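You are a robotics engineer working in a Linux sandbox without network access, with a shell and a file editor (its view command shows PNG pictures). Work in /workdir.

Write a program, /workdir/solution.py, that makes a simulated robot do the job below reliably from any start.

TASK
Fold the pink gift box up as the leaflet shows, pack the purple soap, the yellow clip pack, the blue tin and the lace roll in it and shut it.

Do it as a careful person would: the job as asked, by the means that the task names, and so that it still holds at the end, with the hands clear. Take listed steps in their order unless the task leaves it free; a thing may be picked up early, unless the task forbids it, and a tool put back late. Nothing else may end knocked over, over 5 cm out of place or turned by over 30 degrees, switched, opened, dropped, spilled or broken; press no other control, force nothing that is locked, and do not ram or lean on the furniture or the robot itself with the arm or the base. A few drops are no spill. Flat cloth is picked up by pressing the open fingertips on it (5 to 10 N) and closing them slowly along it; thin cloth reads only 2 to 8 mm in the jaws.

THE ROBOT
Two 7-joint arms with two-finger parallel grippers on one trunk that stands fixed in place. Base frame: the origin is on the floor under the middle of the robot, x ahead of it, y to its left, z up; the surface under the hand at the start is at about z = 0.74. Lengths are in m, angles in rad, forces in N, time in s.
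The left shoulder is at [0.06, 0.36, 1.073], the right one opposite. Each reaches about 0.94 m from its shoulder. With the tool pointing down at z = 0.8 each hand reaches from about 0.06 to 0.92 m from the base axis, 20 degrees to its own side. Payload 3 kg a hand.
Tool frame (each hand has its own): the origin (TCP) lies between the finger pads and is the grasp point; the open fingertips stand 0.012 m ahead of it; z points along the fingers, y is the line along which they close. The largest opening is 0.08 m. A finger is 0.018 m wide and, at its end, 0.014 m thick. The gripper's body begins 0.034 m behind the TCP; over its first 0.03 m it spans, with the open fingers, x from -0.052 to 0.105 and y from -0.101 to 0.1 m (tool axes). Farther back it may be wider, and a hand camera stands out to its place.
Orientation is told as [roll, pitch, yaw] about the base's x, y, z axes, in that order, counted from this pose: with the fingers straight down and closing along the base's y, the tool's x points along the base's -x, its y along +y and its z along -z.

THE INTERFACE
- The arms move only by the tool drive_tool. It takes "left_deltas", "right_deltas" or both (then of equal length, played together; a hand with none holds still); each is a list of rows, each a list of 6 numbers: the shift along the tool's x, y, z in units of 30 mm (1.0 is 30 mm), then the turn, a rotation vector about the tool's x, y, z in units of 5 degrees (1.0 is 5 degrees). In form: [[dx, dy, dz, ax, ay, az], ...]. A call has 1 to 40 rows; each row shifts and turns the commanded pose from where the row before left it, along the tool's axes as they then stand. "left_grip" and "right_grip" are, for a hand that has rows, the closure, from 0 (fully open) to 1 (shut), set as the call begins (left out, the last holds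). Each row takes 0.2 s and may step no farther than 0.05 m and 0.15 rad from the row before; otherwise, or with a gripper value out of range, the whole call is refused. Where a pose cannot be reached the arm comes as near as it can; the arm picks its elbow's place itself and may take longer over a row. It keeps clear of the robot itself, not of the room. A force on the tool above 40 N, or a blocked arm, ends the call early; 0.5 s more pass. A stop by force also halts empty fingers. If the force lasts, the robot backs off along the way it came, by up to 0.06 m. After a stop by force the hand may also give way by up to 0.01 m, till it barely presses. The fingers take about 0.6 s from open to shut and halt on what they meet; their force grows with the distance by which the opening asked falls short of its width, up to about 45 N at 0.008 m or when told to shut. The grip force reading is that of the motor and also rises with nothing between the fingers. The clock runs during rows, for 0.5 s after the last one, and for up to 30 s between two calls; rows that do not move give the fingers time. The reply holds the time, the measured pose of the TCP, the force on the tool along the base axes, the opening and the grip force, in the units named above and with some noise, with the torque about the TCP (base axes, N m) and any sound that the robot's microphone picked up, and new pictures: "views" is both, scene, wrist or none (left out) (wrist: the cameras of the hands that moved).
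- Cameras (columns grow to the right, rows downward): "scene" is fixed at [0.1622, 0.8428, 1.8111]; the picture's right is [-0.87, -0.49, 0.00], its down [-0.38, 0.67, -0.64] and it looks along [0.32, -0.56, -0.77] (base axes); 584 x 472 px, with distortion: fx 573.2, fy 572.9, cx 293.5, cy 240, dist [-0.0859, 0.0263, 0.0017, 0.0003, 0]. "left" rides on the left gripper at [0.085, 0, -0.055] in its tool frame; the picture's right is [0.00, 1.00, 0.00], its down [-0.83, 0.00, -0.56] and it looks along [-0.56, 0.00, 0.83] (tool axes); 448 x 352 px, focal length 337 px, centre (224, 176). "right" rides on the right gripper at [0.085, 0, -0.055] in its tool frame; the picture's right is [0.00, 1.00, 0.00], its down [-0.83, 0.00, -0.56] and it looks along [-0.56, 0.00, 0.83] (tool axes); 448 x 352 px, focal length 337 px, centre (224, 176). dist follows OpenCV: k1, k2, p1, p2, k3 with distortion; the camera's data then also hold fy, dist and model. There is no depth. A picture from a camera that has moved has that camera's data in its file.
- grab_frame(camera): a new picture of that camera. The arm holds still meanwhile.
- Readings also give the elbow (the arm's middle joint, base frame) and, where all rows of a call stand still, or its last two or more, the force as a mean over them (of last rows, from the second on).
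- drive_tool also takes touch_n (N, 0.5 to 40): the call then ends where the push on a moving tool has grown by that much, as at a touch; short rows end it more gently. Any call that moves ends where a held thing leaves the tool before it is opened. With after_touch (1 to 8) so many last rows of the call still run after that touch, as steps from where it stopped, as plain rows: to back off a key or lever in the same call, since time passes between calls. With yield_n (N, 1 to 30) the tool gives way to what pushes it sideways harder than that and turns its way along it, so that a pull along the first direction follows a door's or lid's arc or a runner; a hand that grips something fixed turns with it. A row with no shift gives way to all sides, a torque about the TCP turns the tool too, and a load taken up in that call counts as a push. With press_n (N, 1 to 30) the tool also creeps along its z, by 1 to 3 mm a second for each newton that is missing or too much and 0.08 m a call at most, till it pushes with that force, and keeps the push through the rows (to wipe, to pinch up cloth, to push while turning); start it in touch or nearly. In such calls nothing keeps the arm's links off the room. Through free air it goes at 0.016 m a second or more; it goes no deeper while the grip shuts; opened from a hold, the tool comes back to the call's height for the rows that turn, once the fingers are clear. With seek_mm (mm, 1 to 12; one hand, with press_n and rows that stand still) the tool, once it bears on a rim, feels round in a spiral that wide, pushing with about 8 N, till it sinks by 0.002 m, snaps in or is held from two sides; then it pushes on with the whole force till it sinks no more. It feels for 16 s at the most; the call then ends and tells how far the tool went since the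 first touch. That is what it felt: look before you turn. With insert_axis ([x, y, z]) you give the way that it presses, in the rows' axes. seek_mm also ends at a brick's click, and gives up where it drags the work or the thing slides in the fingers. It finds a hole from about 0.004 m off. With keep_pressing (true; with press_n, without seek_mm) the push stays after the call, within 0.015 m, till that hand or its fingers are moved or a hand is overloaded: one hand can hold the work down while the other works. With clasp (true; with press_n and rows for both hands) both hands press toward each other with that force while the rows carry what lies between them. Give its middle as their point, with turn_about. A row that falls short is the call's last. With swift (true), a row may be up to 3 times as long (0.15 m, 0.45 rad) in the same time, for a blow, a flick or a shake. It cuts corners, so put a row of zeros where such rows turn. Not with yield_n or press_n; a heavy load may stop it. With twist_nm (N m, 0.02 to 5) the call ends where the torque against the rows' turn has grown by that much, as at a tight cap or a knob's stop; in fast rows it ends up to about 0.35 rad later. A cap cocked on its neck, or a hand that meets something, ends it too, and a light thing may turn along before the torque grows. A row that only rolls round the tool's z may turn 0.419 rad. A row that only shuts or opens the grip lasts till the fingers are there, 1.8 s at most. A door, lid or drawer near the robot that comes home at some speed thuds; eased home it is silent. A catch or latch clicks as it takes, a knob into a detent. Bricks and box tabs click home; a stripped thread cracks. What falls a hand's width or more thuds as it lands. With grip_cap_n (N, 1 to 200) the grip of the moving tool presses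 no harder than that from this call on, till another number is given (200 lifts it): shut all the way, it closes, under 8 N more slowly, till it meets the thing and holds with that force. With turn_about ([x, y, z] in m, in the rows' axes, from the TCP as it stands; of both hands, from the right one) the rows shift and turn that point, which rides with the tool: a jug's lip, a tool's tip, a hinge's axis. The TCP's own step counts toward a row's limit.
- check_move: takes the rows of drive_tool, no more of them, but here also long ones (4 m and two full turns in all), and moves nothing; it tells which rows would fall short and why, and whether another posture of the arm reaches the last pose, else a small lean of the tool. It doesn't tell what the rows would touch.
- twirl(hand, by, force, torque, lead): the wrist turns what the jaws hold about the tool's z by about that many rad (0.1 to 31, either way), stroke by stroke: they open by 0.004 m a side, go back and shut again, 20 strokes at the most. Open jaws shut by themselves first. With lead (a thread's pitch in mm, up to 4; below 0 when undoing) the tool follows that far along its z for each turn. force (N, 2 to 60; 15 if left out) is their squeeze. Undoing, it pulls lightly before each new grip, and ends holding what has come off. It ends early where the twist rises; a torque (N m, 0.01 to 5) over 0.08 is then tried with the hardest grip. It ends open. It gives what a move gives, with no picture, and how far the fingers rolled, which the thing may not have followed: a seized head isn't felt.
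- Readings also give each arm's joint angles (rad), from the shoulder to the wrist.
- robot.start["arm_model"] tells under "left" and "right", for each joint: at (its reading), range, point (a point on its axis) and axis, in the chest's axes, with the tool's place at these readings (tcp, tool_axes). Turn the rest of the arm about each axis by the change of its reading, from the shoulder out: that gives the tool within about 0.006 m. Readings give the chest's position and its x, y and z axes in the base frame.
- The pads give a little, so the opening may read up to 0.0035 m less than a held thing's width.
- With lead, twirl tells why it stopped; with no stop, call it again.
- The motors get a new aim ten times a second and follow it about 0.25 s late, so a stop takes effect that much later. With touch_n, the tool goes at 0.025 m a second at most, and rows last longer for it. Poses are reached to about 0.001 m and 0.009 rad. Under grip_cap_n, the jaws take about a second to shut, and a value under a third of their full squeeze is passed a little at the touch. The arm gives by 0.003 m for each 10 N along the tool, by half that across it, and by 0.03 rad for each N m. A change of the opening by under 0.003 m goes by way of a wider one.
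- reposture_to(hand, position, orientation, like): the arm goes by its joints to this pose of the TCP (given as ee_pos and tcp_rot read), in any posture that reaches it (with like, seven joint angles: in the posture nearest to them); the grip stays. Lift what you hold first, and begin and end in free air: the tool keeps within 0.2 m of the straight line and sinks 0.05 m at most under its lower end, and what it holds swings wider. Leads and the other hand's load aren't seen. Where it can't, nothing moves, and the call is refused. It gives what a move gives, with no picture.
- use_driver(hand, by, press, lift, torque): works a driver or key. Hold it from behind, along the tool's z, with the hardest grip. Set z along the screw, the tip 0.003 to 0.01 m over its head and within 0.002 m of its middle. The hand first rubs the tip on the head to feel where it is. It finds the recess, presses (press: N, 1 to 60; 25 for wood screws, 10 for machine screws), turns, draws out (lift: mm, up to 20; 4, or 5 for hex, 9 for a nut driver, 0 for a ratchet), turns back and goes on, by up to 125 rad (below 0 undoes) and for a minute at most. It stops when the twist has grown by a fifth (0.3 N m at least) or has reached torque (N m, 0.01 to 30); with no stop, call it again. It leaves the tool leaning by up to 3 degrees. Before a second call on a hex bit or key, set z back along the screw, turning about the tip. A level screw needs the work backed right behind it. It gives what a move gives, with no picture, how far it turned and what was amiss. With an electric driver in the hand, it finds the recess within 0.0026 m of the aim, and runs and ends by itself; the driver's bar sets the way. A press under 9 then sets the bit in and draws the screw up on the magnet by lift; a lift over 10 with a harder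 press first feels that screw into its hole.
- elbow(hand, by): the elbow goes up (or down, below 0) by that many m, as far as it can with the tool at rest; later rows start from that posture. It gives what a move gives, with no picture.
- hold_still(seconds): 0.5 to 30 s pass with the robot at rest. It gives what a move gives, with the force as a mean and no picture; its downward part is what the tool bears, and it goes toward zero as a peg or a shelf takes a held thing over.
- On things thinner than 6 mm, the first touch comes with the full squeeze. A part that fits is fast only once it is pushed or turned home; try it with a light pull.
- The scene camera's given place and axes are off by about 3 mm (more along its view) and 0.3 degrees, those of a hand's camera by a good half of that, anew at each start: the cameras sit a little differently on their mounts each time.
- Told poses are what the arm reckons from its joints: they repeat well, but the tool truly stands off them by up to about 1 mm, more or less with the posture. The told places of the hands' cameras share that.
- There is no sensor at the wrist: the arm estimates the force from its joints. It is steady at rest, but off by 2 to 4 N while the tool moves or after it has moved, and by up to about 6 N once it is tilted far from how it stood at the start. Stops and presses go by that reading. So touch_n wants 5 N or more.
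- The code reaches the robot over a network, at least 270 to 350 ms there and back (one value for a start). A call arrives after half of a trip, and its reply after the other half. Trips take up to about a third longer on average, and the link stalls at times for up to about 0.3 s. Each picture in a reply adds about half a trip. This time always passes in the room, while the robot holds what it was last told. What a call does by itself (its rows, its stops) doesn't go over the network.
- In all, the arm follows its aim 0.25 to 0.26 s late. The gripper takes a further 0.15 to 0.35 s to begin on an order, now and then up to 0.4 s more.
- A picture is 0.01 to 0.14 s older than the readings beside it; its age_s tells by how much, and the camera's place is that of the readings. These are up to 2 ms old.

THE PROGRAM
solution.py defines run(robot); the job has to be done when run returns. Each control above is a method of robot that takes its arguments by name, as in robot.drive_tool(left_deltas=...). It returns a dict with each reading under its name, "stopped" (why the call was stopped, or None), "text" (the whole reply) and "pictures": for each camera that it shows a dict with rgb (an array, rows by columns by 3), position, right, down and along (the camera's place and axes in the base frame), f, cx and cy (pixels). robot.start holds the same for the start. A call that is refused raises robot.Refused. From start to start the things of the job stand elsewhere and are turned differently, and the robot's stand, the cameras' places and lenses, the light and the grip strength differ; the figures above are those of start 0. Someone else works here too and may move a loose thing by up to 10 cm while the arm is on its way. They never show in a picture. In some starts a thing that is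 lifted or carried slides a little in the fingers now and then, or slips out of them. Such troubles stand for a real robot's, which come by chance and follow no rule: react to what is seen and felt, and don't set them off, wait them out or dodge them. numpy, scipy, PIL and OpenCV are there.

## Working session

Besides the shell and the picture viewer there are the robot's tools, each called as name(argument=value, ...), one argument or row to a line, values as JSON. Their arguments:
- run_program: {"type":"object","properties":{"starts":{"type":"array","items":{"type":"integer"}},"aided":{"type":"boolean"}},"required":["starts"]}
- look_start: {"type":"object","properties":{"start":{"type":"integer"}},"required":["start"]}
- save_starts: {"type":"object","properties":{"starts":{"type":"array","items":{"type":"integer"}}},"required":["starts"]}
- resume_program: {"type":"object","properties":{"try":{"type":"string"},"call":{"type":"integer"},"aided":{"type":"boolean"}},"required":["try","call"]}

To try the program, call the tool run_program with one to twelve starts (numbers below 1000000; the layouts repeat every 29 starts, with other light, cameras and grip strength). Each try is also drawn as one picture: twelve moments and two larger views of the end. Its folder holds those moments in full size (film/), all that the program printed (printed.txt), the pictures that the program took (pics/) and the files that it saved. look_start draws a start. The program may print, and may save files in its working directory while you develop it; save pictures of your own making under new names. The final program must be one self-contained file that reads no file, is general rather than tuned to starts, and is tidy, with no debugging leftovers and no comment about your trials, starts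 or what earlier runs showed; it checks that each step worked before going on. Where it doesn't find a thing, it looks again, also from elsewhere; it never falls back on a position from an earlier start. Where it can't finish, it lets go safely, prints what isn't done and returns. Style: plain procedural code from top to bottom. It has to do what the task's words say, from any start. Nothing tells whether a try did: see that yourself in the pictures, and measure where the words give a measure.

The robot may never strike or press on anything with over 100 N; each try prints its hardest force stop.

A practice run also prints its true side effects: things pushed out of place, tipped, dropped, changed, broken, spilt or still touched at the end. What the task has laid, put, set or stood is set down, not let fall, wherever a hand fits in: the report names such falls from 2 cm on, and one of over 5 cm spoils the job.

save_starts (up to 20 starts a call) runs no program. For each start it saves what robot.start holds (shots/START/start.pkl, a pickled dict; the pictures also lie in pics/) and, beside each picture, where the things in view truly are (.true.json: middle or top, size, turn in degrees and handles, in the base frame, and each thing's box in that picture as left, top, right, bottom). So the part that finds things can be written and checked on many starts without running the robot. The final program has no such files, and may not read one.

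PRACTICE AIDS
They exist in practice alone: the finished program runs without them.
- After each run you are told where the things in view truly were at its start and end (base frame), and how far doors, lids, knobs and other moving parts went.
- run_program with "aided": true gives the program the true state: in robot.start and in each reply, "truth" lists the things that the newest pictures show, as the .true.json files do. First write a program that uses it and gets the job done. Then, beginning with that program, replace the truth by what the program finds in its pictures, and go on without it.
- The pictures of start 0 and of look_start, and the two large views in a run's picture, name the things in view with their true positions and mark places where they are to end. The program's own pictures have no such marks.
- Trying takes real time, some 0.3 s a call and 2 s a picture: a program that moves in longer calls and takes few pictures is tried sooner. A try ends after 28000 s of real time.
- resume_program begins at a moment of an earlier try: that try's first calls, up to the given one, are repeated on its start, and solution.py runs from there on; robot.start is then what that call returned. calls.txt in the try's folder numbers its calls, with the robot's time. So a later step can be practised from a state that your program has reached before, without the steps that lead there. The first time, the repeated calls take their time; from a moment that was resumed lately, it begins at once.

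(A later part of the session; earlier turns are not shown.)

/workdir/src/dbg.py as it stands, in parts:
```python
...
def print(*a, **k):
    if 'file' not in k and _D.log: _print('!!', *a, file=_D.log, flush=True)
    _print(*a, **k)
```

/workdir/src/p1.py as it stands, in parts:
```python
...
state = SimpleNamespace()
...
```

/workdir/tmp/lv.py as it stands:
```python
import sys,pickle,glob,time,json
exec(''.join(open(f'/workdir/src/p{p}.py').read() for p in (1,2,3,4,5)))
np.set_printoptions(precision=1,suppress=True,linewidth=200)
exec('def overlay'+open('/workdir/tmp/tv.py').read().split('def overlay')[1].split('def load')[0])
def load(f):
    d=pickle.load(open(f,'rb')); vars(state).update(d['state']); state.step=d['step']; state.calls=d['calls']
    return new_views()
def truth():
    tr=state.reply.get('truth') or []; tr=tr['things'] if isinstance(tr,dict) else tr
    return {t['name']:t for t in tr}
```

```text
truly, parts that move: pink gift box right side turns from 90 (shut) to 0 (open) degrees: 0 at the start, 0 to 134.9 on the way, 89.3 at the end; pink gift box front wall turns from 90 (shut) to 0 (open) degrees: -0 at the start, -0 to 90.6 on the way, 89.5 at the end; pink gift box right front ear turns from 90 (shut) to 0 (open) degrees: -0 at the start, -1.2 to 151.7 on the way, 89.6 at the end; pink gift box wall top turns from 90 (shut) to 0 (open) degrees: -0 at the start, -0 to 98.4 on the way, 82.1 at the end; pink gift box back wall turns from 90 (shut) to 0 (open) degrees: -0 at the start, -0.7 to 90.5 on the way, 90.5 at the end; pink gift box right back ear turns from 90 (shut) to 0 (open) degrees: 0 at the start, -1.2 to 149.3 on the way, 89.5 at the end; pink gift box inner wall turns from 90 (shut) to 0 (open) degrees: -0 at the start,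 -0 to 108.2 on the way, 97 at the end; pink gift box left side turns from 90 (shut) to 0 (open) degrees: 0 at the start, -0.1 to 136.6 on the way, 89.2 at the end
The box is folded, packed and shut.

start 59: the program ran to its end; ended at 1109 s after 365 calls; force stops 0; side effects: none; picture: runs/091_start59/film.png
truly, at the start (base frame, m): pink gift box middle [0.549, 0.064, 0.741], turned -19.0 degrees; purple soap middle [0.709, -0.2, 0.757], turned -38.0 degrees; pink gift box inside top [0.55, 0.065, 0.743], turned -19.0 degrees; yellow clip pack middle [0.776, -0.252, 0.756], turned -38.0 degrees; blue tin middle [0.72, -0.323, 0.757], turned -38.0 degrees; lace roll middle [0.653, -0.272, 0.757], turned -38.0 degrees; pink gift box right back ear middle [0.688, 0.111, 0.741], turned to 0.0 degrees (shut 90.0, open 0.0); pink gift box right lid wing middle [0.708, 0.199, 0.741], turned to 0.0 degrees (shut 90.0, open 0.0); pink gift box back wall middle [0.579, 0.15, 0.741], turned to -0.0 degrees (shut 90.0, open 0.0); pink gift box lid middle [0.607, 0.231, 0.741], turned to -0.0 degrees (shut 90.0, open 0.0); pink gift box right side middle [0.659, 0.025, 0.741], turned to 0.0 degrees (shut 90.0, open 0.0); box leaflet middle [0.918, 0.103, 0.873], turned -94.0 degrees; pink gift box lid flap middle [0.634, 0.308, 0.741], turned to 0.0 degrees (shut 90.0, open 0.0); pink gift box left lid wing middle [0.509, 0.268, 0.741], turned to 0.0 degrees (shut 90.0, open 0.0); pink gift box left back ear middle [0.469, 0.188, 0.741], turned to 0.0 degrees (shut 90.0, open 0.0); pink gift box right front ear middle [0.628, -0.062, 0.741], turned to -0.0 degrees (shut 90.0, open 0.0)
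truly, at the end (base frame, m): pink gift box middle [0.477, 0.088, 0.741], turned -71.0 degrees; pink gift box left lid wing middle [0.45, 0.171, 0.772], turned to 87.7 degrees (shut 90.0, open 0.0); pink gift box right lid wing middle [0.507, 0.005, 0.772], turned to 87.8 degrees (shut 90.0, open 0.0); pink gift box right side middle [0.507, 0.001, 0.766], turned to 89.7 degrees (shut 90.0, open 0.0); pink gift box left side middle [0.447, 0.175, 0.766], turned to 89.2 degrees (shut 90.0, open 0.0); pink gift box left back ear middle [0.515, 0.169, 0.766], turned to 90.0 degrees (shut 90.0, open 0.0); pink gift box right front ear middle [0.437, 0.008, 0.766], turned to 89.6 degrees (shut 90.0, open 0.0); pink gift box wall top middle [0.417, 0.067, 0.791], turned to 83.0 degrees (shut 90.0, open 0.0); pink gift box lid middle [0.481, 0.089, 0.79], turned to 89.9 degrees (shut 90.0, open 0.0); pink gift box lid flap middle [0.427, 0.071, 0.77], turned to 101.7 degrees (shut 90.0, open 0.0); pink gift box inner wall middle [0.42, 0.068, 0.767], turned to 96.1 degrees (shut 90.0, open 0.0); pink gift box back wall middle [0.539, 0.109, 0.766], turned to 90.5 degrees (shut 90.0, open 0.0); pink gift box front wall middle [0.413, 0.066, 0.766], turned to 89.5 degrees (shut 90.0, open 0.0); board of goods middle [0.716, -0.26, 0.744], turned -38.0 degrees
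truly, parts that move: pink gift box right back ear turns from 90 (shut) to 0 (open) degrees: 0 at the start, -2.5 to 152 on the way, 90 at the end; pink gift box right lid wing turns from 90 (shut) to 0 (open) degrees: 0 at the start, 0 to 96.8 on the way, 87.8 at the end; pink gift box back wall turns from 90 (shut) to 0 (open) degrees: -0 at the start, -0.6 to 90.5 on the way, 90.5 at the end; pink gift box lid turns from 90 (shut) to 0 (open) degrees: -0 at the start, -0 to 89.9 on the way, 89.9 at the end; pink gift box right side turns from 90 (shut) to 0 (open) degrees: 0 at the start, -0.1 to 135.7 on the way, 89.7 at the end; pink gift box lid flap turns from 90 (shut) to 0 (open) degrees: 0 at the start, 0 to 172 on the way, 101.7 at the end; pink gift box left lid wing turns from 90 (shut) to 0 (open) degrees: 0 at the start, 0 to 97.4 on the way, 87.7 at the end; pink gift box left back ear turns from 90 (shut) to 0 (open) degrees: 0 at the start, 0 to 151.8 on the way, 90 at the end
The box is folded, packed and shut.

start 61: the program ran to its end; ended at 1184 s after 390 calls; force stops 0; side effects: none; picture: runs/091_start61/film.png
truly, at the start (base frame, m): pink gift box middle [0.552, 0.088, 0.741], turned 32.0 degrees; purple soap middle [0.6, -0.355, 0.757], turned -176.0 degrees; pink gift box inside top [0.551, 0.089, 0.743], turned 32.0 degrees; yellow clip pack middle [0.516, -0.36, 0.756], turned -176.0 degrees; blue tin middle [0.51, -0.27, 0.757], turned -176.0 degrees; lace roll middle [0.594, -0.264, 0.757], turned -176.0 degrees; pink gift box left side middle [0.453, 0.027, 0.741], turned to 0.0 degrees (shut 90.0, open 0.0); pink gift box left front ear middle [0.502, -0.052, 0.741], turned to -0.0 degrees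 (shut 90.0, open 0.0); pink gift box front wall middle [0.6, 0.01, 0.741], turned to -0.0 degrees (shut 90.0, open 0.0); pink gift box wall top middle [0.615, -0.013, 0.741], turned to -0.0 degrees (shut 90.0, open 0.0); pink gift box left back ear middle [0.405, 0.104, 0.741], turned to 0.0 degrees (shut 90.0, open 0.0); pink gift box back wall middle [0.504, 0.166, 0.741], turned to -0.0 degrees (shut 90.0, open 0.0); pink gift box inner wall middle [0.629, -0.037, 0.741], turned to -0.0 degrees (shut 90.0, open 0.0); pink gift box right side middle [0.65, 0.149, 0.741], turned to 0.0 degrees (shut 90.0, open 0.0); pink gift box right front ear middle [0.699, 0.071, 0.741], turned to -0.0 degrees (shut 90.0, open 0.0); pink gift box left lid wing middle [0.367, 0.185, 0.741], turned to 0.0 degrees (shut 90.0, open 0.0)
truly, at the end (base frame, m): pink gift box middle [0.466, 0.083, 0.741], turned -71.0 degrees; pink gift box left lid wing middle [0.439, 0.166, 0.771], turned to 87.7 degrees (shut 90.0, open 0.0); pink gift box right lid wing middle [0.496, 0.001, 0.771], turned to 87.8 degrees (shut 90.0, open 0.0); pink gift box right side middle [0.496, -0.004, 0.766], turned to 89.7 degrees (shut 90.0, open 0.0); pink gift box left side middle [0.435, 0.17, 0.766], turned to 89.2 degrees (shut 90.0, open 0.0); pink gift box right front ear middle [0.426, 0.003, 0.766], turned to 89.6 degrees (shut 90.0, open 0.0); pink gift box left back ear middle [0.504, 0.164, 0.766], turned to 90.0 degrees (shut 90.0, open 0.0); pink gift box wall top middle [0.406, 0.062, 0.791], turned to 80.5 degrees (shut 90.0, open 0.0); pink gift box lid middle [0.47, 0.084, 0.79], turned to 90.3 degrees (shut 90.0, open 0.0); pink gift box lid flap middle [0.416, 0.066, 0.769], turned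 to 101.6 degrees (shut 90.0, open 0.0); pink gift box inner wall middle [0.409, 0.063, 0.768], turned to 98.5 degrees (shut 90.0, open 0.0); pink gift box front wall middle [0.403, 0.061, 0.766], turned to 89.5 degrees (shut 90.0, open 0.0); pink gift box back wall middle [0.528, 0.105, 0.766], turned to 90.4 degrees (shut 90.0, open 0.0); box leaflet middle [0.869, 0.104, 0.873], turned -88.0 degrees
truly, parts that move: pink gift box left side turns from 90 (shut) to 0 (open) degrees: 0 at the start, 0 to 135.4 on the way, 89.2 at the end; pink gift box left front ear turns from 90 (shut) to 0 (open) degrees: -0 at the start, -2 to 149.8 on the way, 89.6 at the end; pink gift box front wall turns from 90 (shut) to 0 (open) degrees: -0 at the start, -0.1 to 90.5 on the way, 89.5 at the end; pink gift box wall top turns from 90 (shut) to 0 (open) degrees: -0 at the start, -0 to 98.3 on the way, 80.5 at the end; pink gift box left back ear turns from 90 (shut) to 0 (open) degrees: 0 at the start, -2 to 150.2 on the way, 90 at the end; pink gift box back wall turns from 90 (shut) to 0 (open) degrees: -0 at the start, -0.6 to 90.5 on the way, 90.4 at the end; pink gift box inner wall turns from 90 (shut) to 0 (open) degrees: -0 at the start, -0 to 100.2 on the way, 98.5 at the end; pink gift box right side turns from 90 (shut) to 0 (open) degrees: 0 at the start, 0 to 135.4 on the way, 89.7 at the end
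The box is folded, packed and shut.

start 62: the program ran to its end; ended at 1113 s after 372 calls; force stops 0; side effects: none; picture: runs/091_start62/film.png
truly, at the start (base frame, m): pink gift box middle [0.569, 0.196, 0.741], turned 85.0 degrees; purple soap middle [0.542, -0.148, 0.757], turned 39.0 degrees; pink gift box inside top [0.568, 0.196, 0.743], turned 85.0 degrees; yellow clip pack middle [0.608, -0.095, 0.756], turned 39.0 degrees; blue tin middle [0.665, -0.166, 0.757], turned 39.0 degrees; lace roll middle [0.6, -0.219, 0.757], turned 39.0 degrees; board of goods middle [0.602, -0.155, 0.744], turned 39.0 degrees; pink gift box back wall middle [0.478, 0.205, 0.741], turned to -0.0 degrees (shut 90.0, open 0.0); pink gift box right back ear middle [0.49, 0.32, 0.741], turned to 0.0 degrees (shut 90.0, open 0.0); pink gift box lid middle [0.393, 0.213, 0.741], turned to -0.0 degrees (shut 90.0, open 0.0); pink gift box right side middle [0.58, 0.312, 0.741], turned to 0.0 degrees (shut 90.0, open 0.0); pink gift box right lid wing middle [0.4, 0.318, 0.741], turned to 0.0 degrees (shut 90.0, open 0.0); pink gift box left back ear middle [0.468, 0.089, 0.741], turned to 0.0 degrees (shut 90.0, open 0.0); pink gift box left side middle [0.558, 0.081, 0.741], turned to 0.0 degrees (shut 90.0, open 0.0); pink gift box left lid wing middle [0.38, 0.109, 0.741], turned to 0.0 degrees (shut 90.0, open 0.0); pink gift box front wall middle [0.66, 0.187, 0.741], turned to -0.0 degrees (shut 90.0, open 0.0)
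truly, at the end (base frame, m): pink gift box middle [0.454, 0.085, 0.741], turned -71.0 degrees; pink gift box left lid wing middle [0.428, 0.169, 0.772], turned to 87.8 degrees (shut 90.0, open 0.0); pink gift box right lid wing middle [0.486, 0.004, 0.772], turned to 87.8 degrees (shut 90.0, open 0.0); pink gift box right side middle [0.484, -0.001, 0.766], turned to 89.4 degrees (shut 90.0, open 0.0); pink gift box left side middle [0.424, 0.172, 0.766], turned to 89.6 degrees (shut 90.0, open 0.0); pink gift box right front ear middle [0.415, 0.005, 0.766], turned to 89.6 degrees (shut 90.0, open 0.0); pink gift box left back ear middle [0.493, 0.167, 0.766], turned to 89.5 degrees (shut 90.0, open 0.0); pink gift box wall top middle [0.394, 0.064, 0.791], turned to 81.8 degrees (shut 90.0, open 0.0); pink gift box lid middle [0.46, 0.087, 0.79], turned to 92.1 degrees (shut 90.0, open 0.0); pink gift box lid flap middle [0.406, 0.068, 0.77], turned to 99.8 degrees (shut 90.0, open 0.0); pink gift box inner wall middle [0.398, 0.065, 0.767], turned to 97.2 degrees (shut 90.0, open 0.0); pink gift box front wall middle [0.391, 0.063, 0.766], turned to 89.5 degrees (shut 90.0, open 0.0); pink gift box back wall middle [0.518, 0.107, 0.766], turned to 88.4 degrees (shut 90.0, open 0.0); board of goods middle [0.602, -0.155, 0.744], turned 39.0 degrees; box leaflet middle [0.867, 0.135, 0.873], turned -94.0 degrees
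truly, parts that move: pink gift box back wall turns from 90 (shut) to 0 (open) degrees: -0 at the start, -1.1 to 90.5 on the way, 88.4 at the end; pink gift box right back ear turns from 90 (shut) to 0 (open) degrees: 0 at the start, -1.7 to 150.3 on the way, 89.5 at the end; pink gift box lid turns from 90 (shut) to 0 (open) degrees: -0 at the start, -0.1 to 92.1 on the way, 92.1 at the end; pink gift box right side turns from 90 (shut) to 0 (open) degrees: 0 at the start, -0.1 to 135.2 on the way, 89.4 at the end; pink gift box right lid wing turns from 90 (shut) to 0 (open) degrees: 0 at the start, 0 to 98.3 on the way, 87.8 at the end; pink gift box left back ear turns from 90 (shut) to 0 (open) degrees: 0 at the start, -3.1 to 149.3 on the way, 89.5 at the end; pink gift box left side turns from 90 (shut) to 0 (open) degrees: 0 at the start, 0 to 136 on the way, 89.6 at the end; pink gift box left lid wing turns from 90 (shut) to 0 (open) degrees: 0 at the start, 0 to 94.8 on the way, 87.8 at the end
yellow clip pack: the jaws did not close on it squarely
The box is folded, packed and shut.

start 63: the program ran to its end; ended at 1066 s after 360 calls; force stops 0; side effects: none; picture: runs/091_start63/film.png
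truly, at the start (base frame, m): pink gift box middle [0.618, 0.111, 0.741], turned -26.0 degrees; purple soap middle [0.67, -0.258, 0.757], turned 108.0 degrees; pink gift box inside top [0.619, 0.112, 0.743], turned -26.0 degrees; yellow clip pack middle [0.644, -0.178, 0.756], turned 108.0 degrees; blue tin middle [0.731, -0.15, 0.757], turned 108.0 degrees; lace roll middle [0.756, -0.23, 0.757], turned 108.0 degrees; pink gift box back wall middle [0.657, 0.193, 0.741], turned to -0.0 degrees (shut 90.0, open 0.0); pink gift box right side middle [0.723, 0.061, 0.741], turned to 0.0 degrees (shut 90.0, open 0.0); pink gift box right back ear middle [0.762, 0.142, 0.741], turned to 0.0 degrees (shut 90.0, open 0.0); pink gift box front wall middle [0.578, 0.029, 0.741], turned to -0.0 degrees (shut 90.0, open 0.0); pink gift box left side middle [0.513, 0.161, 0.741], turned to 0.0 degrees (shut 90.0, open 0.0); pink gift box lid middle [0.695, 0.271, 0.741], turned to -0.0 degrees (shut 90.0, open 0.0); pink gift box left back ear middle [0.553, 0.243, 0.741], turned to 0.0 degrees (shut 90.0, open 0.0); pink gift box wall top middle [0.566, 0.003, 0.741], turned to -0.0 degrees (shut 90.0, open 0.0); pink gift box right front ear middle [0.682, -0.023, 0.741], turned to -0.0 degrees (shut 90.0, open 0.0); pink gift box right lid wing middle [0.791, 0.228, 0.741], turned to 0.0 degrees (shut 90.0, open 0.0)
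truly, at the end (base frame, m): pink gift box middle [0.482, 0.089, 0.741], turned -71.0 degrees; pink gift box left lid wing middle [0.455, 0.173, 0.771], turned to 87.8 degrees (shut 90.0, open 0.0); pink gift box right lid wing middle [0.513, 0.007, 0.771], turned to 87.8 degrees (shut 90.0, open 0.0); pink gift box left side middle [0.452, 0.176, 0.766], turned to 89.5 degrees (shut 90.0, open 0.0); pink gift box right side middle [0.513, 0.003, 0.766], turned to 89.5 degrees (shut 90.0, open 0.0); pink gift box left back ear middle [0.52, 0.171, 0.766], turned to 90.0 degrees (shut 90.0, open 0.0); pink gift box right front ear middle [0.443, 0.009, 0.766], turned to 89.6 degrees (shut 90.0, open 0.0); pink gift box wall top middle [0.422, 0.068, 0.791], turned to 82.4 degrees (shut 90.0, open 0.0); pink gift box lid middle [0.487, 0.091, 0.79], turned to 90.6 degrees (shut 90.0, open 0.0); pink gift box lid flap middle [0.433, 0.072, 0.769], turned to 102.5 degrees (shut 90.0, open 0.0); pink gift box inner wall middle [0.426, 0.069, 0.767], turned to 96.7 degrees (shut 90.0, open 0.0); pink gift box back wall middle [0.545, 0.111, 0.766], turned to 90.2 degrees (shut 90.0, open 0.0); pink gift box front wall middle [0.419, 0.067, 0.766], turned to 89.5 degrees (shut 90.0, open 0.0); board of goods middle [0.698, -0.205, 0.744], turned 108.0 degrees
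truly, parts that move: pink gift box back wall turns from 90 (shut) to 0 (open) degrees: -0 at the start, -0.7 to 90.5 on the way, 90.2 at the end; pink gift box right side turns from 90 (shut) to 0 (open) degrees: 0 at the start, 0 to 135.7 on the way, 89.5 at the end; pink gift box right back ear turns from 90 (shut) to 0 (open) degrees: 0 at the start, -2.5 to 152 on the way, 89.9 at the end; pink gift box front wall turns from 90 (shut) to 0 (open) degrees: -0 at the start, -0.3 to 90.5 on the way, 89.5 at the end; pink gift box left side turns from 90 (shut) to 0 (open) degrees: 0 at the start, 0 to 134.2 on the way, 89.5 at the end; pink gift box lid turns from 90 (shut) to 0 (open) degrees: -0 at the start, -0 to 90.6 on the way, 90.6 at the end; pink gift box left back ear turns from 90 (shut) to 0 (open) degrees: 0 at the start, -0.1 to 152.1 on the way, 90 at the end; pink gift box wall top turns from 90 (shut) to 0 (open) degrees: -0 at the start, -0 to 98.3 on the way, 82.4 at the end
The box is folded, packed and shut.

start 53: the program ran to its end; ended at 1200 s after 401 calls; force stops 0; side effects: none; picture: runs/091_start53/film.png
truly, at the start (base frame, m): pink gift box middle [0.532, 0.219, 0.741], turned 179.0 degrees; purple soap middle [0.727, -0.292, 0.757], turned 165.0 degrees; pink gift box inside top [0.532, 0.217, 0.743], turned 179.0 degrees; yellow clip pack middle [0.646, -0.271, 0.756], turned 165.0 degrees; blue tin middle [0.669, -0.183, 0.757], turned 165.0 degrees; lace roll middle [0.75, -0.204, 0.757], turned 165.0 degrees; pink gift box front wall middle [0.534, 0.31, 0.741], turned to -0.0 degrees (shut 90.0, open 0.0); pink gift box left side middle [0.648, 0.217, 0.741], turned to 0.0 degrees (shut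 90.0, open 0.0); pink gift box wall top middle [0.534, 0.338, 0.741], turned to -0.0 degrees (shut 90.0, open 0.0); pink gift box left front ear middle [0.65, 0.309, 0.741], turned to -0.0 degrees (shut 90.0, open 0.0); pink gift box inner wall middle [0.535, 0.366, 0.741], turned to -0.0 degrees (shut 90.0, open 0.0); pink gift box back wall middle [0.53, 0.128, 0.741], turned to -0.0 degrees (shut 90.0, open 0.0); pink gift box left back ear middle [0.646, 0.126, 0.741], turned to 0.0 degrees (shut 90.0, open 0.0); pink gift box right side middle [0.416, 0.222, 0.741], turned to 0.0 degrees (shut 90.0, open 0.0); pink gift box right front ear middle [0.418, 0.314, 0.741], turned to -0.0 degrees (shut 90.0, open 0.0); board of goods middle [0.697, -0.24, 0.744], turned 165.0 degrees
truly, at the end (base frame, m): pink gift box middle [0.473, 0.082, 0.741], turned -71.0 degrees; pink gift box inside top [0.474, 0.083, 0.743], turned -71.0 degrees; pink gift box left lid wing middle [0.446, 0.166, 0.771], turned to 87.8 degrees (shut 90.0, open 0.0); pink gift box right lid wing middle [0.504, 0.0, 0.771], turned to 87.8 degrees (shut 90.0, open 0.0); pink gift box left side middle [0.442, 0.169, 0.766], turned to 89.7 degrees (shut 90.0, open 0.0); pink gift box right side middle [0.503, -0.004, 0.766], turned to 89.7 degrees (shut 90.0, open 0.0); pink gift box left back ear middle [0.511, 0.164, 0.766], turned to 89.9 degrees (shut 90.0, open 0.0); pink gift box right front ear middle [0.434, 0.002, 0.766], turned to 89.6 degrees (shut 90.0, open 0.0); pink gift box wall top middle [0.413, 0.061, 0.791], turned to 80.9 degrees (shut 90.0, open 0.0); pink gift box lid middle [0.478, 0.084, 0.79], turned to 91.2 degrees (shut 90.0, open 0.0); pink gift box lid flap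 middle [0.424, 0.065, 0.769], turned to 101.5 degrees (shut 90.0, open 0.0); pink gift box inner wall middle [0.416, 0.062, 0.767], turned to 98.2 degrees (shut 90.0, open 0.0); pink gift box back wall middle [0.536, 0.104, 0.766], turned to 89.5 degrees (shut 90.0, open 0.0); pink gift box front wall middle [0.41, 0.06, 0.766], turned to 89.5 degrees (shut 90.0, open 0.0); board of goods middle [0.697, -0.24, 0.744], turned 165.0 degrees
truly, parts that move: pink gift box front wall turns from 90 (shut) to 0 (open) degrees: -0 at the start, -0.1 to 90.6 on the way, 89.5 at the end; pink gift box left side turns from 90 (shut) to 0 (open) degrees: 0 at the start, 0 to 134.2 on the way, 89.7 at the end; pink gift box wall top turns from 90 (shut) to 0 (open) degrees: -0 at the start, -0 to 98.1 on the way, 80.9 at the end; pink gift box left front ear turns from 90 (shut) to 0 (open) degrees: -0 at the start, -0.1 to 150.7 on the way, 89.6 at the end; pink gift box inner wall turns from 90 (shut) to 0 (open) degrees: -0 at the start, -0 to 107.9 on the way, 98.2 at the end; pink gift box back wall turns from 90 (shut) to 0 (open) degrees: -0 at the start, -0.7 to 90.5 on the way, 89.5 at the end; pink gift box left back ear turns from 90 (shut) to 0 (open) degrees: 0 at the start, -0.2 to 151.9 on the way, 89.9 at the end; pink gift box right side turns from 90 (shut) to 0 (open) degrees: 0 at the start, 0 to 134.6 on the way, 89.7 at the end
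The box is folded, packed and shut.

start 82: the program ran to its end; ended at 1074 s after 355 calls; force stops 0; side effects: none; picture: runs/091_start82/film.png
truly, at the start (base frame, m): pink gift box middle [0.532, 0.219, 0.741], turned 179.0 degrees; purple soap middle [0.727, -0.292, 0.757], turned 165.0 degrees; pink gift box inside top [0.532, 0.217, 0.743], turned 179.0 degrees; yellow clip pack middle [0.646, -0.271, 0.756], turned 165.0 degrees; blue tin middle [0.669, -0.183, 0.757], turned 165.0 degrees; lace roll middle [0.75, -0.204, 0.757], turned 165.0 degrees; pink gift box back wall middle [0.53, 0.128, 0.741], turned to -0.0 degrees (shut 90.0, open 0.0); pink gift box right side middle [0.416, 0.221, 0.741], turned to 0.0 degrees (shut 90.0, open 0.0); pink gift box right back ear middle [0.414, 0.131, 0.741], turned to 0.0 degrees (shut 90.0, open 0.0); pink gift box front wall middle [0.534, 0.31, 0.741], turned to -0.0 degrees (shut 90.0, open 0.0); pink gift box right front ear middle [0.418, 0.314, 0.741], turned to -0.0 degrees (shut 90.0, open 0.0); pink gift box wall top middle [0.534, 0.338, 0.741], turned to -0.0 degrees (shut 90.0, open 0.0); pink gift box left side middle [0.648, 0.216, 0.741], turned to 0.0 degrees (shut 90.0, open 0.0); pink gift box lid middle [0.528, 0.042, 0.741], turned to -0.0 degrees (shut 90.0, open 0.0); pink gift box left back ear middle [0.646, 0.126, 0.741], turned to 0.0 degrees (shut 90.0, open 0.0); pink gift box right lid wing middle [0.423, 0.041, 0.741], turned to 0.0 degrees (shut 90.0, open 0.0)
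truly, at the end (base frame, m): pink gift box middle [0.481, 0.086, 0.741], turned -69.0 degrees; pink gift box left lid wing middle [0.452, 0.169, 0.771], turned to 87.7 degrees (shut 90.0, open 0.0); pink gift box right lid wing middle [0.514, 0.005, 0.771], turned to 87.9 degrees (shut 90.0, open 0.0); pink gift box right side middle [0.513, 0.0, 0.766], turned to 89.9 degrees (shut 90.0, open 0.0); pink gift box left side middle [0.448, 0.172, 0.766], turned to 89.3 degrees (shut 90.0, open 0.0); pink gift box left back ear middle [0.517, 0.168, 0.766], turned to 90.0 degrees (shut 90.0, open 0.0); pink gift box right front ear middle [0.443, 0.005, 0.766], turned to 89.6 degrees (shut 90.0, open 0.0); pink gift box wall top middle [0.421, 0.064, 0.791], turned to 81.5 degrees (shut 90.0, open 0.0); pink gift box lid middle [0.485, 0.088, 0.79], turned to 90.4 degrees (shut 90.0, open 0.0); pink gift box lid flap middle [0.432, 0.068, 0.769], turned to 102.6 degrees (shut 90.0, open 0.0); pink gift box inner wall middle [0.425, 0.065, 0.767], turned to 97.6 degrees (shut 90.0, open 0.0); pink gift box front wall middle [0.418, 0.062, 0.766], turned to 89.5 degrees (shut 90.0, open 0.0); pink gift box back wall middle [0.543, 0.109, 0.766], turned to 90.5 degrees (shut 90.0, open 0.0); board of goods middle [0.697, -0.24, 0.744], turned 165.0 degrees
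truly, parts that move: pink gift box back wall turns from 90 (shut) to 0 (open) degrees: -0 at the start, -0.7 to 90.5 on the way, 90.5 at the end; pink gift box right side turns from 90 (shut) to 0 (open) degrees: 0 at the start, 0 to 135.6 on the way, 89.9 at the end; pink gift box right back ear turns from 90 (shut) to 0 (open) degrees: 0 at the start, -2.3 to 151.4 on the way, 90 at the end; pink gift box front wall turns from 90 (shut) to 0 (open) degrees: -0 at the start, -0.2 to 90.5 on the way, 89.5 at the end; pink gift box right front ear turns from 90 (shut) to 0 (open) degrees: -0 at the start, -2.4 to 152.3 on the way, 89.6 at the end; pink gift box wall top turns from 90 (shut) to 0 (open) degrees: -0 at the start, -0 to 98.2 on the way, 81.5 at the end; pink gift box left side turns from 90 (shut) to 0 (open) degrees: 0 at the start, 0 to 135.8 on the way, 89.3 at the end; pink gift box lid turns from 90 (shut) to 0 (open) degrees: -0 at the start, -0.1 to 90.4 on the way, 90.4 at the end
The box is folded, packed and shut.
```

```bash
cd /workdir; rm -rf old/src_091; cp -r src old/src_091; grep -n "heard" runs/090_start29/log.txt | cut -c1-200; cat > tmp/wt.py <<'EOF'
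exec(open('tmp/lv.py').read())
d=sys.argv[1]
for f in sorted(glob.glob(f'runs/{d}/v*.pkl'))[int(sys.argv[2]):int(sys.argv[3])]:
    s=pickle.load(open(f,'rb')); state.reply=s['state']['reply']; T=truth()
    print(f[-8:],s['calls'],s['step'],[T.get('pink gift box '+n,{}).get('now') for n in ('front wall','wall top','inner wall')],[np.round(np.array(T['pink gift box '+n]['centre'])[2]*1000,1) for n in ('wall top','inner wall') if 'pink gift box '+n in T])
EOF
python3 tmp/wt.py 090_start29 6 26; sed -n '/^front wall/,/^right wing/p' runs/091_start51/log.txt | grep -v CHECK | cut -c1-150 | tail -22
```

```text
v038.pkl 275 purple soap [89.5, 81.6, 97.5] [np.float64(791.0), np.float64(767.0)]
v039.pkl 281 purple soap [89.5, 81.6, 97.5] [np.float64(791.0), np.float64(767.0)]
v040.pkl 284 purple soap [89.5, 81.6, 97.5] [np.float64(791.0), np.float64(767.0)]
v041.pkl 288 purple soap [89.5, 82.5, 96.6] [np.float64(791.0), np.float64(767.0)]
v042.pkl 291 purple soap [89.5, 82.5, 96.6] [np.float64(791.0), np.float64(767.0)]
v043.pkl 295 purple soap [89.4, 84.7, 94.4] [np.float64(791.0), np.float64(767.0)]
v044.pkl 298 purple soap [89.4, 84.7, 94.4] [np.float64(791.0), np.float64(767.0)]
v045.pkl 304 purple soap [89.4, 84.8, 94.4] [np.float64(791.0), np.float64(767.0)]
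v046.pkl 307 purple soap [89.4, 84.8, 94.4] [np.float64(791.0), np.float64(767.0)]
v047.pkl 313 purple soap [89.4, 85.7, 93.4] [np.float64(791.0), np.float64(767.0)]
v048.pkl 316 purple soap [89.4, 85.7, 93.4] [np.float64(791.0), np.float64(767.0)]
v049.pkl 322 purple soap [89.4, 85.7, 93.4] [np.float64(791.0), np.float64(767.0)]
v050.pkl 325 purple soap [89.4, 85.7, 93.4] [np.float64(791.0), np.float64(767.0)]
v051.pkl 331 purple soap [89.4, 85.7, 93.4] [np.float64(791.0), np.float64(767.0)]
v052.pkl 334 purple soap [89.4, 85.7, 93.4] [np.float64(791.0), np.float64(767.0)]
v053.pkl 340 purple soap [89.4, 87.5, 91.7] [np.float64(791.0), np.float64(767.0)]
v054.pkl 343 purple soap [89.4, 87.5, 91.7] [np.float64(791.0), np.float64(767.0)]
v055.pkl 349 purple soap [89.4, 87.6, 91.6] [np.float64(791.0), np.float64(767.0)]
v056.pkl 350 yellow clip pack [None, None, None] []
v057.pkl 353 yellow clip pack [None, None, None] []
135 t=406 l[-51.4 -80.6  54.2] F[-1 -1 29] o54 q3=131 r[92.2 29.9 29.8] F[0 4 0] o3/29
136 t=409 l[-52.1 -57.5  39.7] F[ 1 -1  7] o54 q3=134
137 t=411 l[-52.1 -53.5  38.9] F[ 2 -2  6] o31 q3=134/5
138 t=413 l[-52.2 -53.   13.8] F[0 1 4] o30 q3=139
139 t=415 l[-52.4 -59.5  13.1] F[-1  2  0] o18 q3=139/3 STOP stopped in row 5 (left hand): the held thing left the tool; the commanded pose is now the
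140 t=416 l[-52.4 -59.5  13.1] F[-1  2  0] o18 q3=139
141 t=418 l[-51.8 -63.9  13. ] F[-1  2  1] o9 q3=139/29
142 t=420 l[-52.  -63.8  13. ] F[-1  3  1] o9 q3=139/8
143 t=423 l[-51.6 -63.6   8.8] F[-2 -4 21] o9 q3=140/7
144 t=425 l[-51.6 -63.5   8.8] F[-2 -4 21] o9 q3=140/7
145 t=426 l[-51.4 -63.5   8.6] F[ 1  0 25] o9 q3=140/8
146 t=428 l[-51.2 -63.6   8.1] F[-2 -2 27] o9 q3=140/8
147 t=429 l[-51.1 -63.6   7.6] F[ 0 -1 27] o9 q3=140/8
148 t=432 l[-51.2 -63.5   7. ] F[ 0 -1 25] o9 q3=140/7 r[92.1 29.8 30.3] F[0 2 0] o3/30
149 t=436 l[-51.3 -63.5   7.3] F[1 1 1] o12 q3=140 heard: click, click
150 t=438 l[-51.6 -63.3  10.8] F[0 1 0] o30 q3=139 r[91.8 29.8 29.9] F[-1  1  0] o34
151 t=439 l[-52.2 -63.5  78.4] F[1 1 0] o30 q3=125 r[93.6 29.9 89.6] F[-2  1  0] o34
152 t=445 l[-170.7   91.4  220. ] F[1 0 0] o80 q3=116 r[169.3  83.9 220.1] F[-1  1  2] o80
153 UNWIND left [-108.  -23.  116.  119.   26.   53.  -96.] [ 11.  11.   1. 120.   0.  49. -78.] None t=450
155 t=452 l[-170.8   91.4  220.1] F[1 2 0] o80 r[169.4  83.9 220.1] F[-1  1  1] o80
  look v19 c155 t=452 at[532,72,-89] mm=0.000 err[0.0,-0.5,0.1] FW=89 WT=25 IW=100
right wing (call 155, real 419)
```

```bash
cd /workdir; cat > tmp/fl.py <<'EOF'
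import sys,pickle,glob
exec(open('tmp/lv.py').read())
for d in sorted(sum([glob.glob('runs/'+a) for a in sys.argv[1:]],[])):
    out=[]; last=None
    for f in sorted(glob.glob(d+'/v*.pkl')):
        s=pickle.load(open(f,'rb'))
        if s['step'] not in ('flap','back wall','shut'): continue
        state.reply=s['state']['reply']; T=truth()
        g=lambda n: T.get('pink gift box '+n,{}).get('now')
        t=f"{s['step'][0]}:{g('lid flap')}" + (f"/{g('back wall')}/{g('lid')}" if s['step']=='shut' else '')
        if g('lid flap') and t!=last: out.append(t)
        last=t
    print(d[5:],' '.join(out))
EOF
python3 tmp/fl.py '088_start*' '091_start*' | cut -c1-190
```

```text
088_start29 f:0.2 f:102.9 b:102.9 b:102.8 s:102.8/None/0.5 s:102.7/None/64.0 s:102.7/87.9/64.0
088_start31 f:0.2 f:102.9 b:102.9 b:102.8 s:102.8/None/0.5 s:102.7/None/66.4 s:102.7/90.5/66.4
088_start35 f:0.3 f:102.9 b:102.9 b:102.8 s:102.8/None/6.0 s:102.7/None/57.9 s:102.7/84.5/57.9 s:99.2/88.6/92.0
088_start39 f:0.2 f:103.0 b:102.9 b:102.8 s:102.8/None/2.5 s:102.8/None/None s:102.8/None/64.7 s:102.8/89.2/64.7
088_start40 f:0.2 b:102.9 b:102.8 s:102.8/None/0.5 s:102.7/None/66.4 s:102.7/89.9/66.4 s:99.4/None/90.2
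088_start42 f:0.2 f:102.9 b:102.9 b:102.8 s:102.8/None/0.5 s:102.8/None/None s:102.7/None/64.4 s:102.7/89.6/64.4 s:98.5/None/90.3
088_start46 f:0.2 f:103.0 b:102.9 b:102.8 b:102.8 s:102.8/None/None s:102.8/None/68.9 s:102.8/90.5/68.9
088_start47 f:0.2 f:103.0 b:102.9 b:102.8 s:102.8/None/2.1 s:102.7/None/64.1 s:102.7/88.8/64.1 s:99.9/None/90.3
088_start48 f:0.3 b:102.8 b:102.7 s:102.7/None/0.1 s:102.7/None/None s:102.7/None/62.7 s:102.7/88.7/62.7 s:100.4/None/90.1
088_start49 f:0.3 f:102.9 b:102.8 b:102.7 s:102.7/None/9.5 s:102.7/None/None s:102.7/None/63.0 s:102.7/89.2/63.0
088_start50 f:0.2 f:103.0 b:102.9 s:102.8/None/0.3 s:102.8/None/None s:102.8/None/68.4 s:102.8/90.5/68.4 s:98.8/None/90.4
088_start67 f:0.2 f:103.0 b:102.8 b:102.7 s:102.7/None/4.5 s:102.7/None/None s:102.7/None/62.8 s:102.7/89.4/62.8
091_start113 f:0.2 f:102.9 b:102.9 b:102.8 s:102.8/None/2.5 s:102.8/None/None s:102.7/None/64.4 s:102.7/89.4/64.4
091_start51 f:0.2 f:103.0 b:103.0 b:102.9 b:102.9 s:102.9/None/0.4 s:102.8/None/59.1 s:102.8/85.7/59.1 s:100.4/None/92.0
091_start52 f:0.2 f:102.9 b:102.9 b:102.8 s:102.8/None/1.4 s:102.7/None/65.2 s:102.7/89.3/65.2
091_start53 f:0.2 f:103.0 b:102.9 b:102.8 s:102.8/None/5.9 s:102.8/None/62.4 s:102.8/88.7/62.4 s:101.5/None/91.2
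091_start54 f:0.2 f:103.0 b:102.9 b:102.8 s:102.8/None/0.4 s:102.7/None/63.0 s:102.7/88.9/63.0
091_start56 f:0.2 f:102.9 b:102.9 b:102.8 s:102.8/None/8.4 s:102.7/None/67.6 s:102.7/90.5/67.6 s:102.5/None/90.2
091_start57 f:0.2 f:102.9 b:102.9 b:102.8 s:102.8/None/1.8 s:102.8/None/None s:102.7/None/67.0 s:102.7/90.2/67.0 s:102.5/None/89.9
091_start59 f:0.2 f:102.9 b:102.9 b:102.8 s:102.8/None/6.5 s:102.8/None/None s:102.7/None/61.5 s:102.7/88.7/61.5
091_start61 f:0.2 f:103.0 b:103.0 b:102.9 s:102.9/None/0.4 s:102.8/None/62.6 s:102.8/88.7/62.6 s:101.6/None/90.3
091_start62 f:0.2 b:102.9 b:102.8 s:102.8/None/1.3 s:102.8/None/None s:102.7/None/62.2 s:102.7/88.1/62.2 s:99.8/None/92.1
091_start63 f:0.2 f:102.9 b:102.8 s:102.7/None/0.4 s:102.7/None/63.0 s:102.7/88.0/63.0
091_start82 f:0.2 f:103.0 b:102.9 b:102.8 s:102.8/None/4.0 s:102.8/None/None s:102.7/None/66.6 s:102.7/89.9/66.6 s:102.6/None/90.4
```

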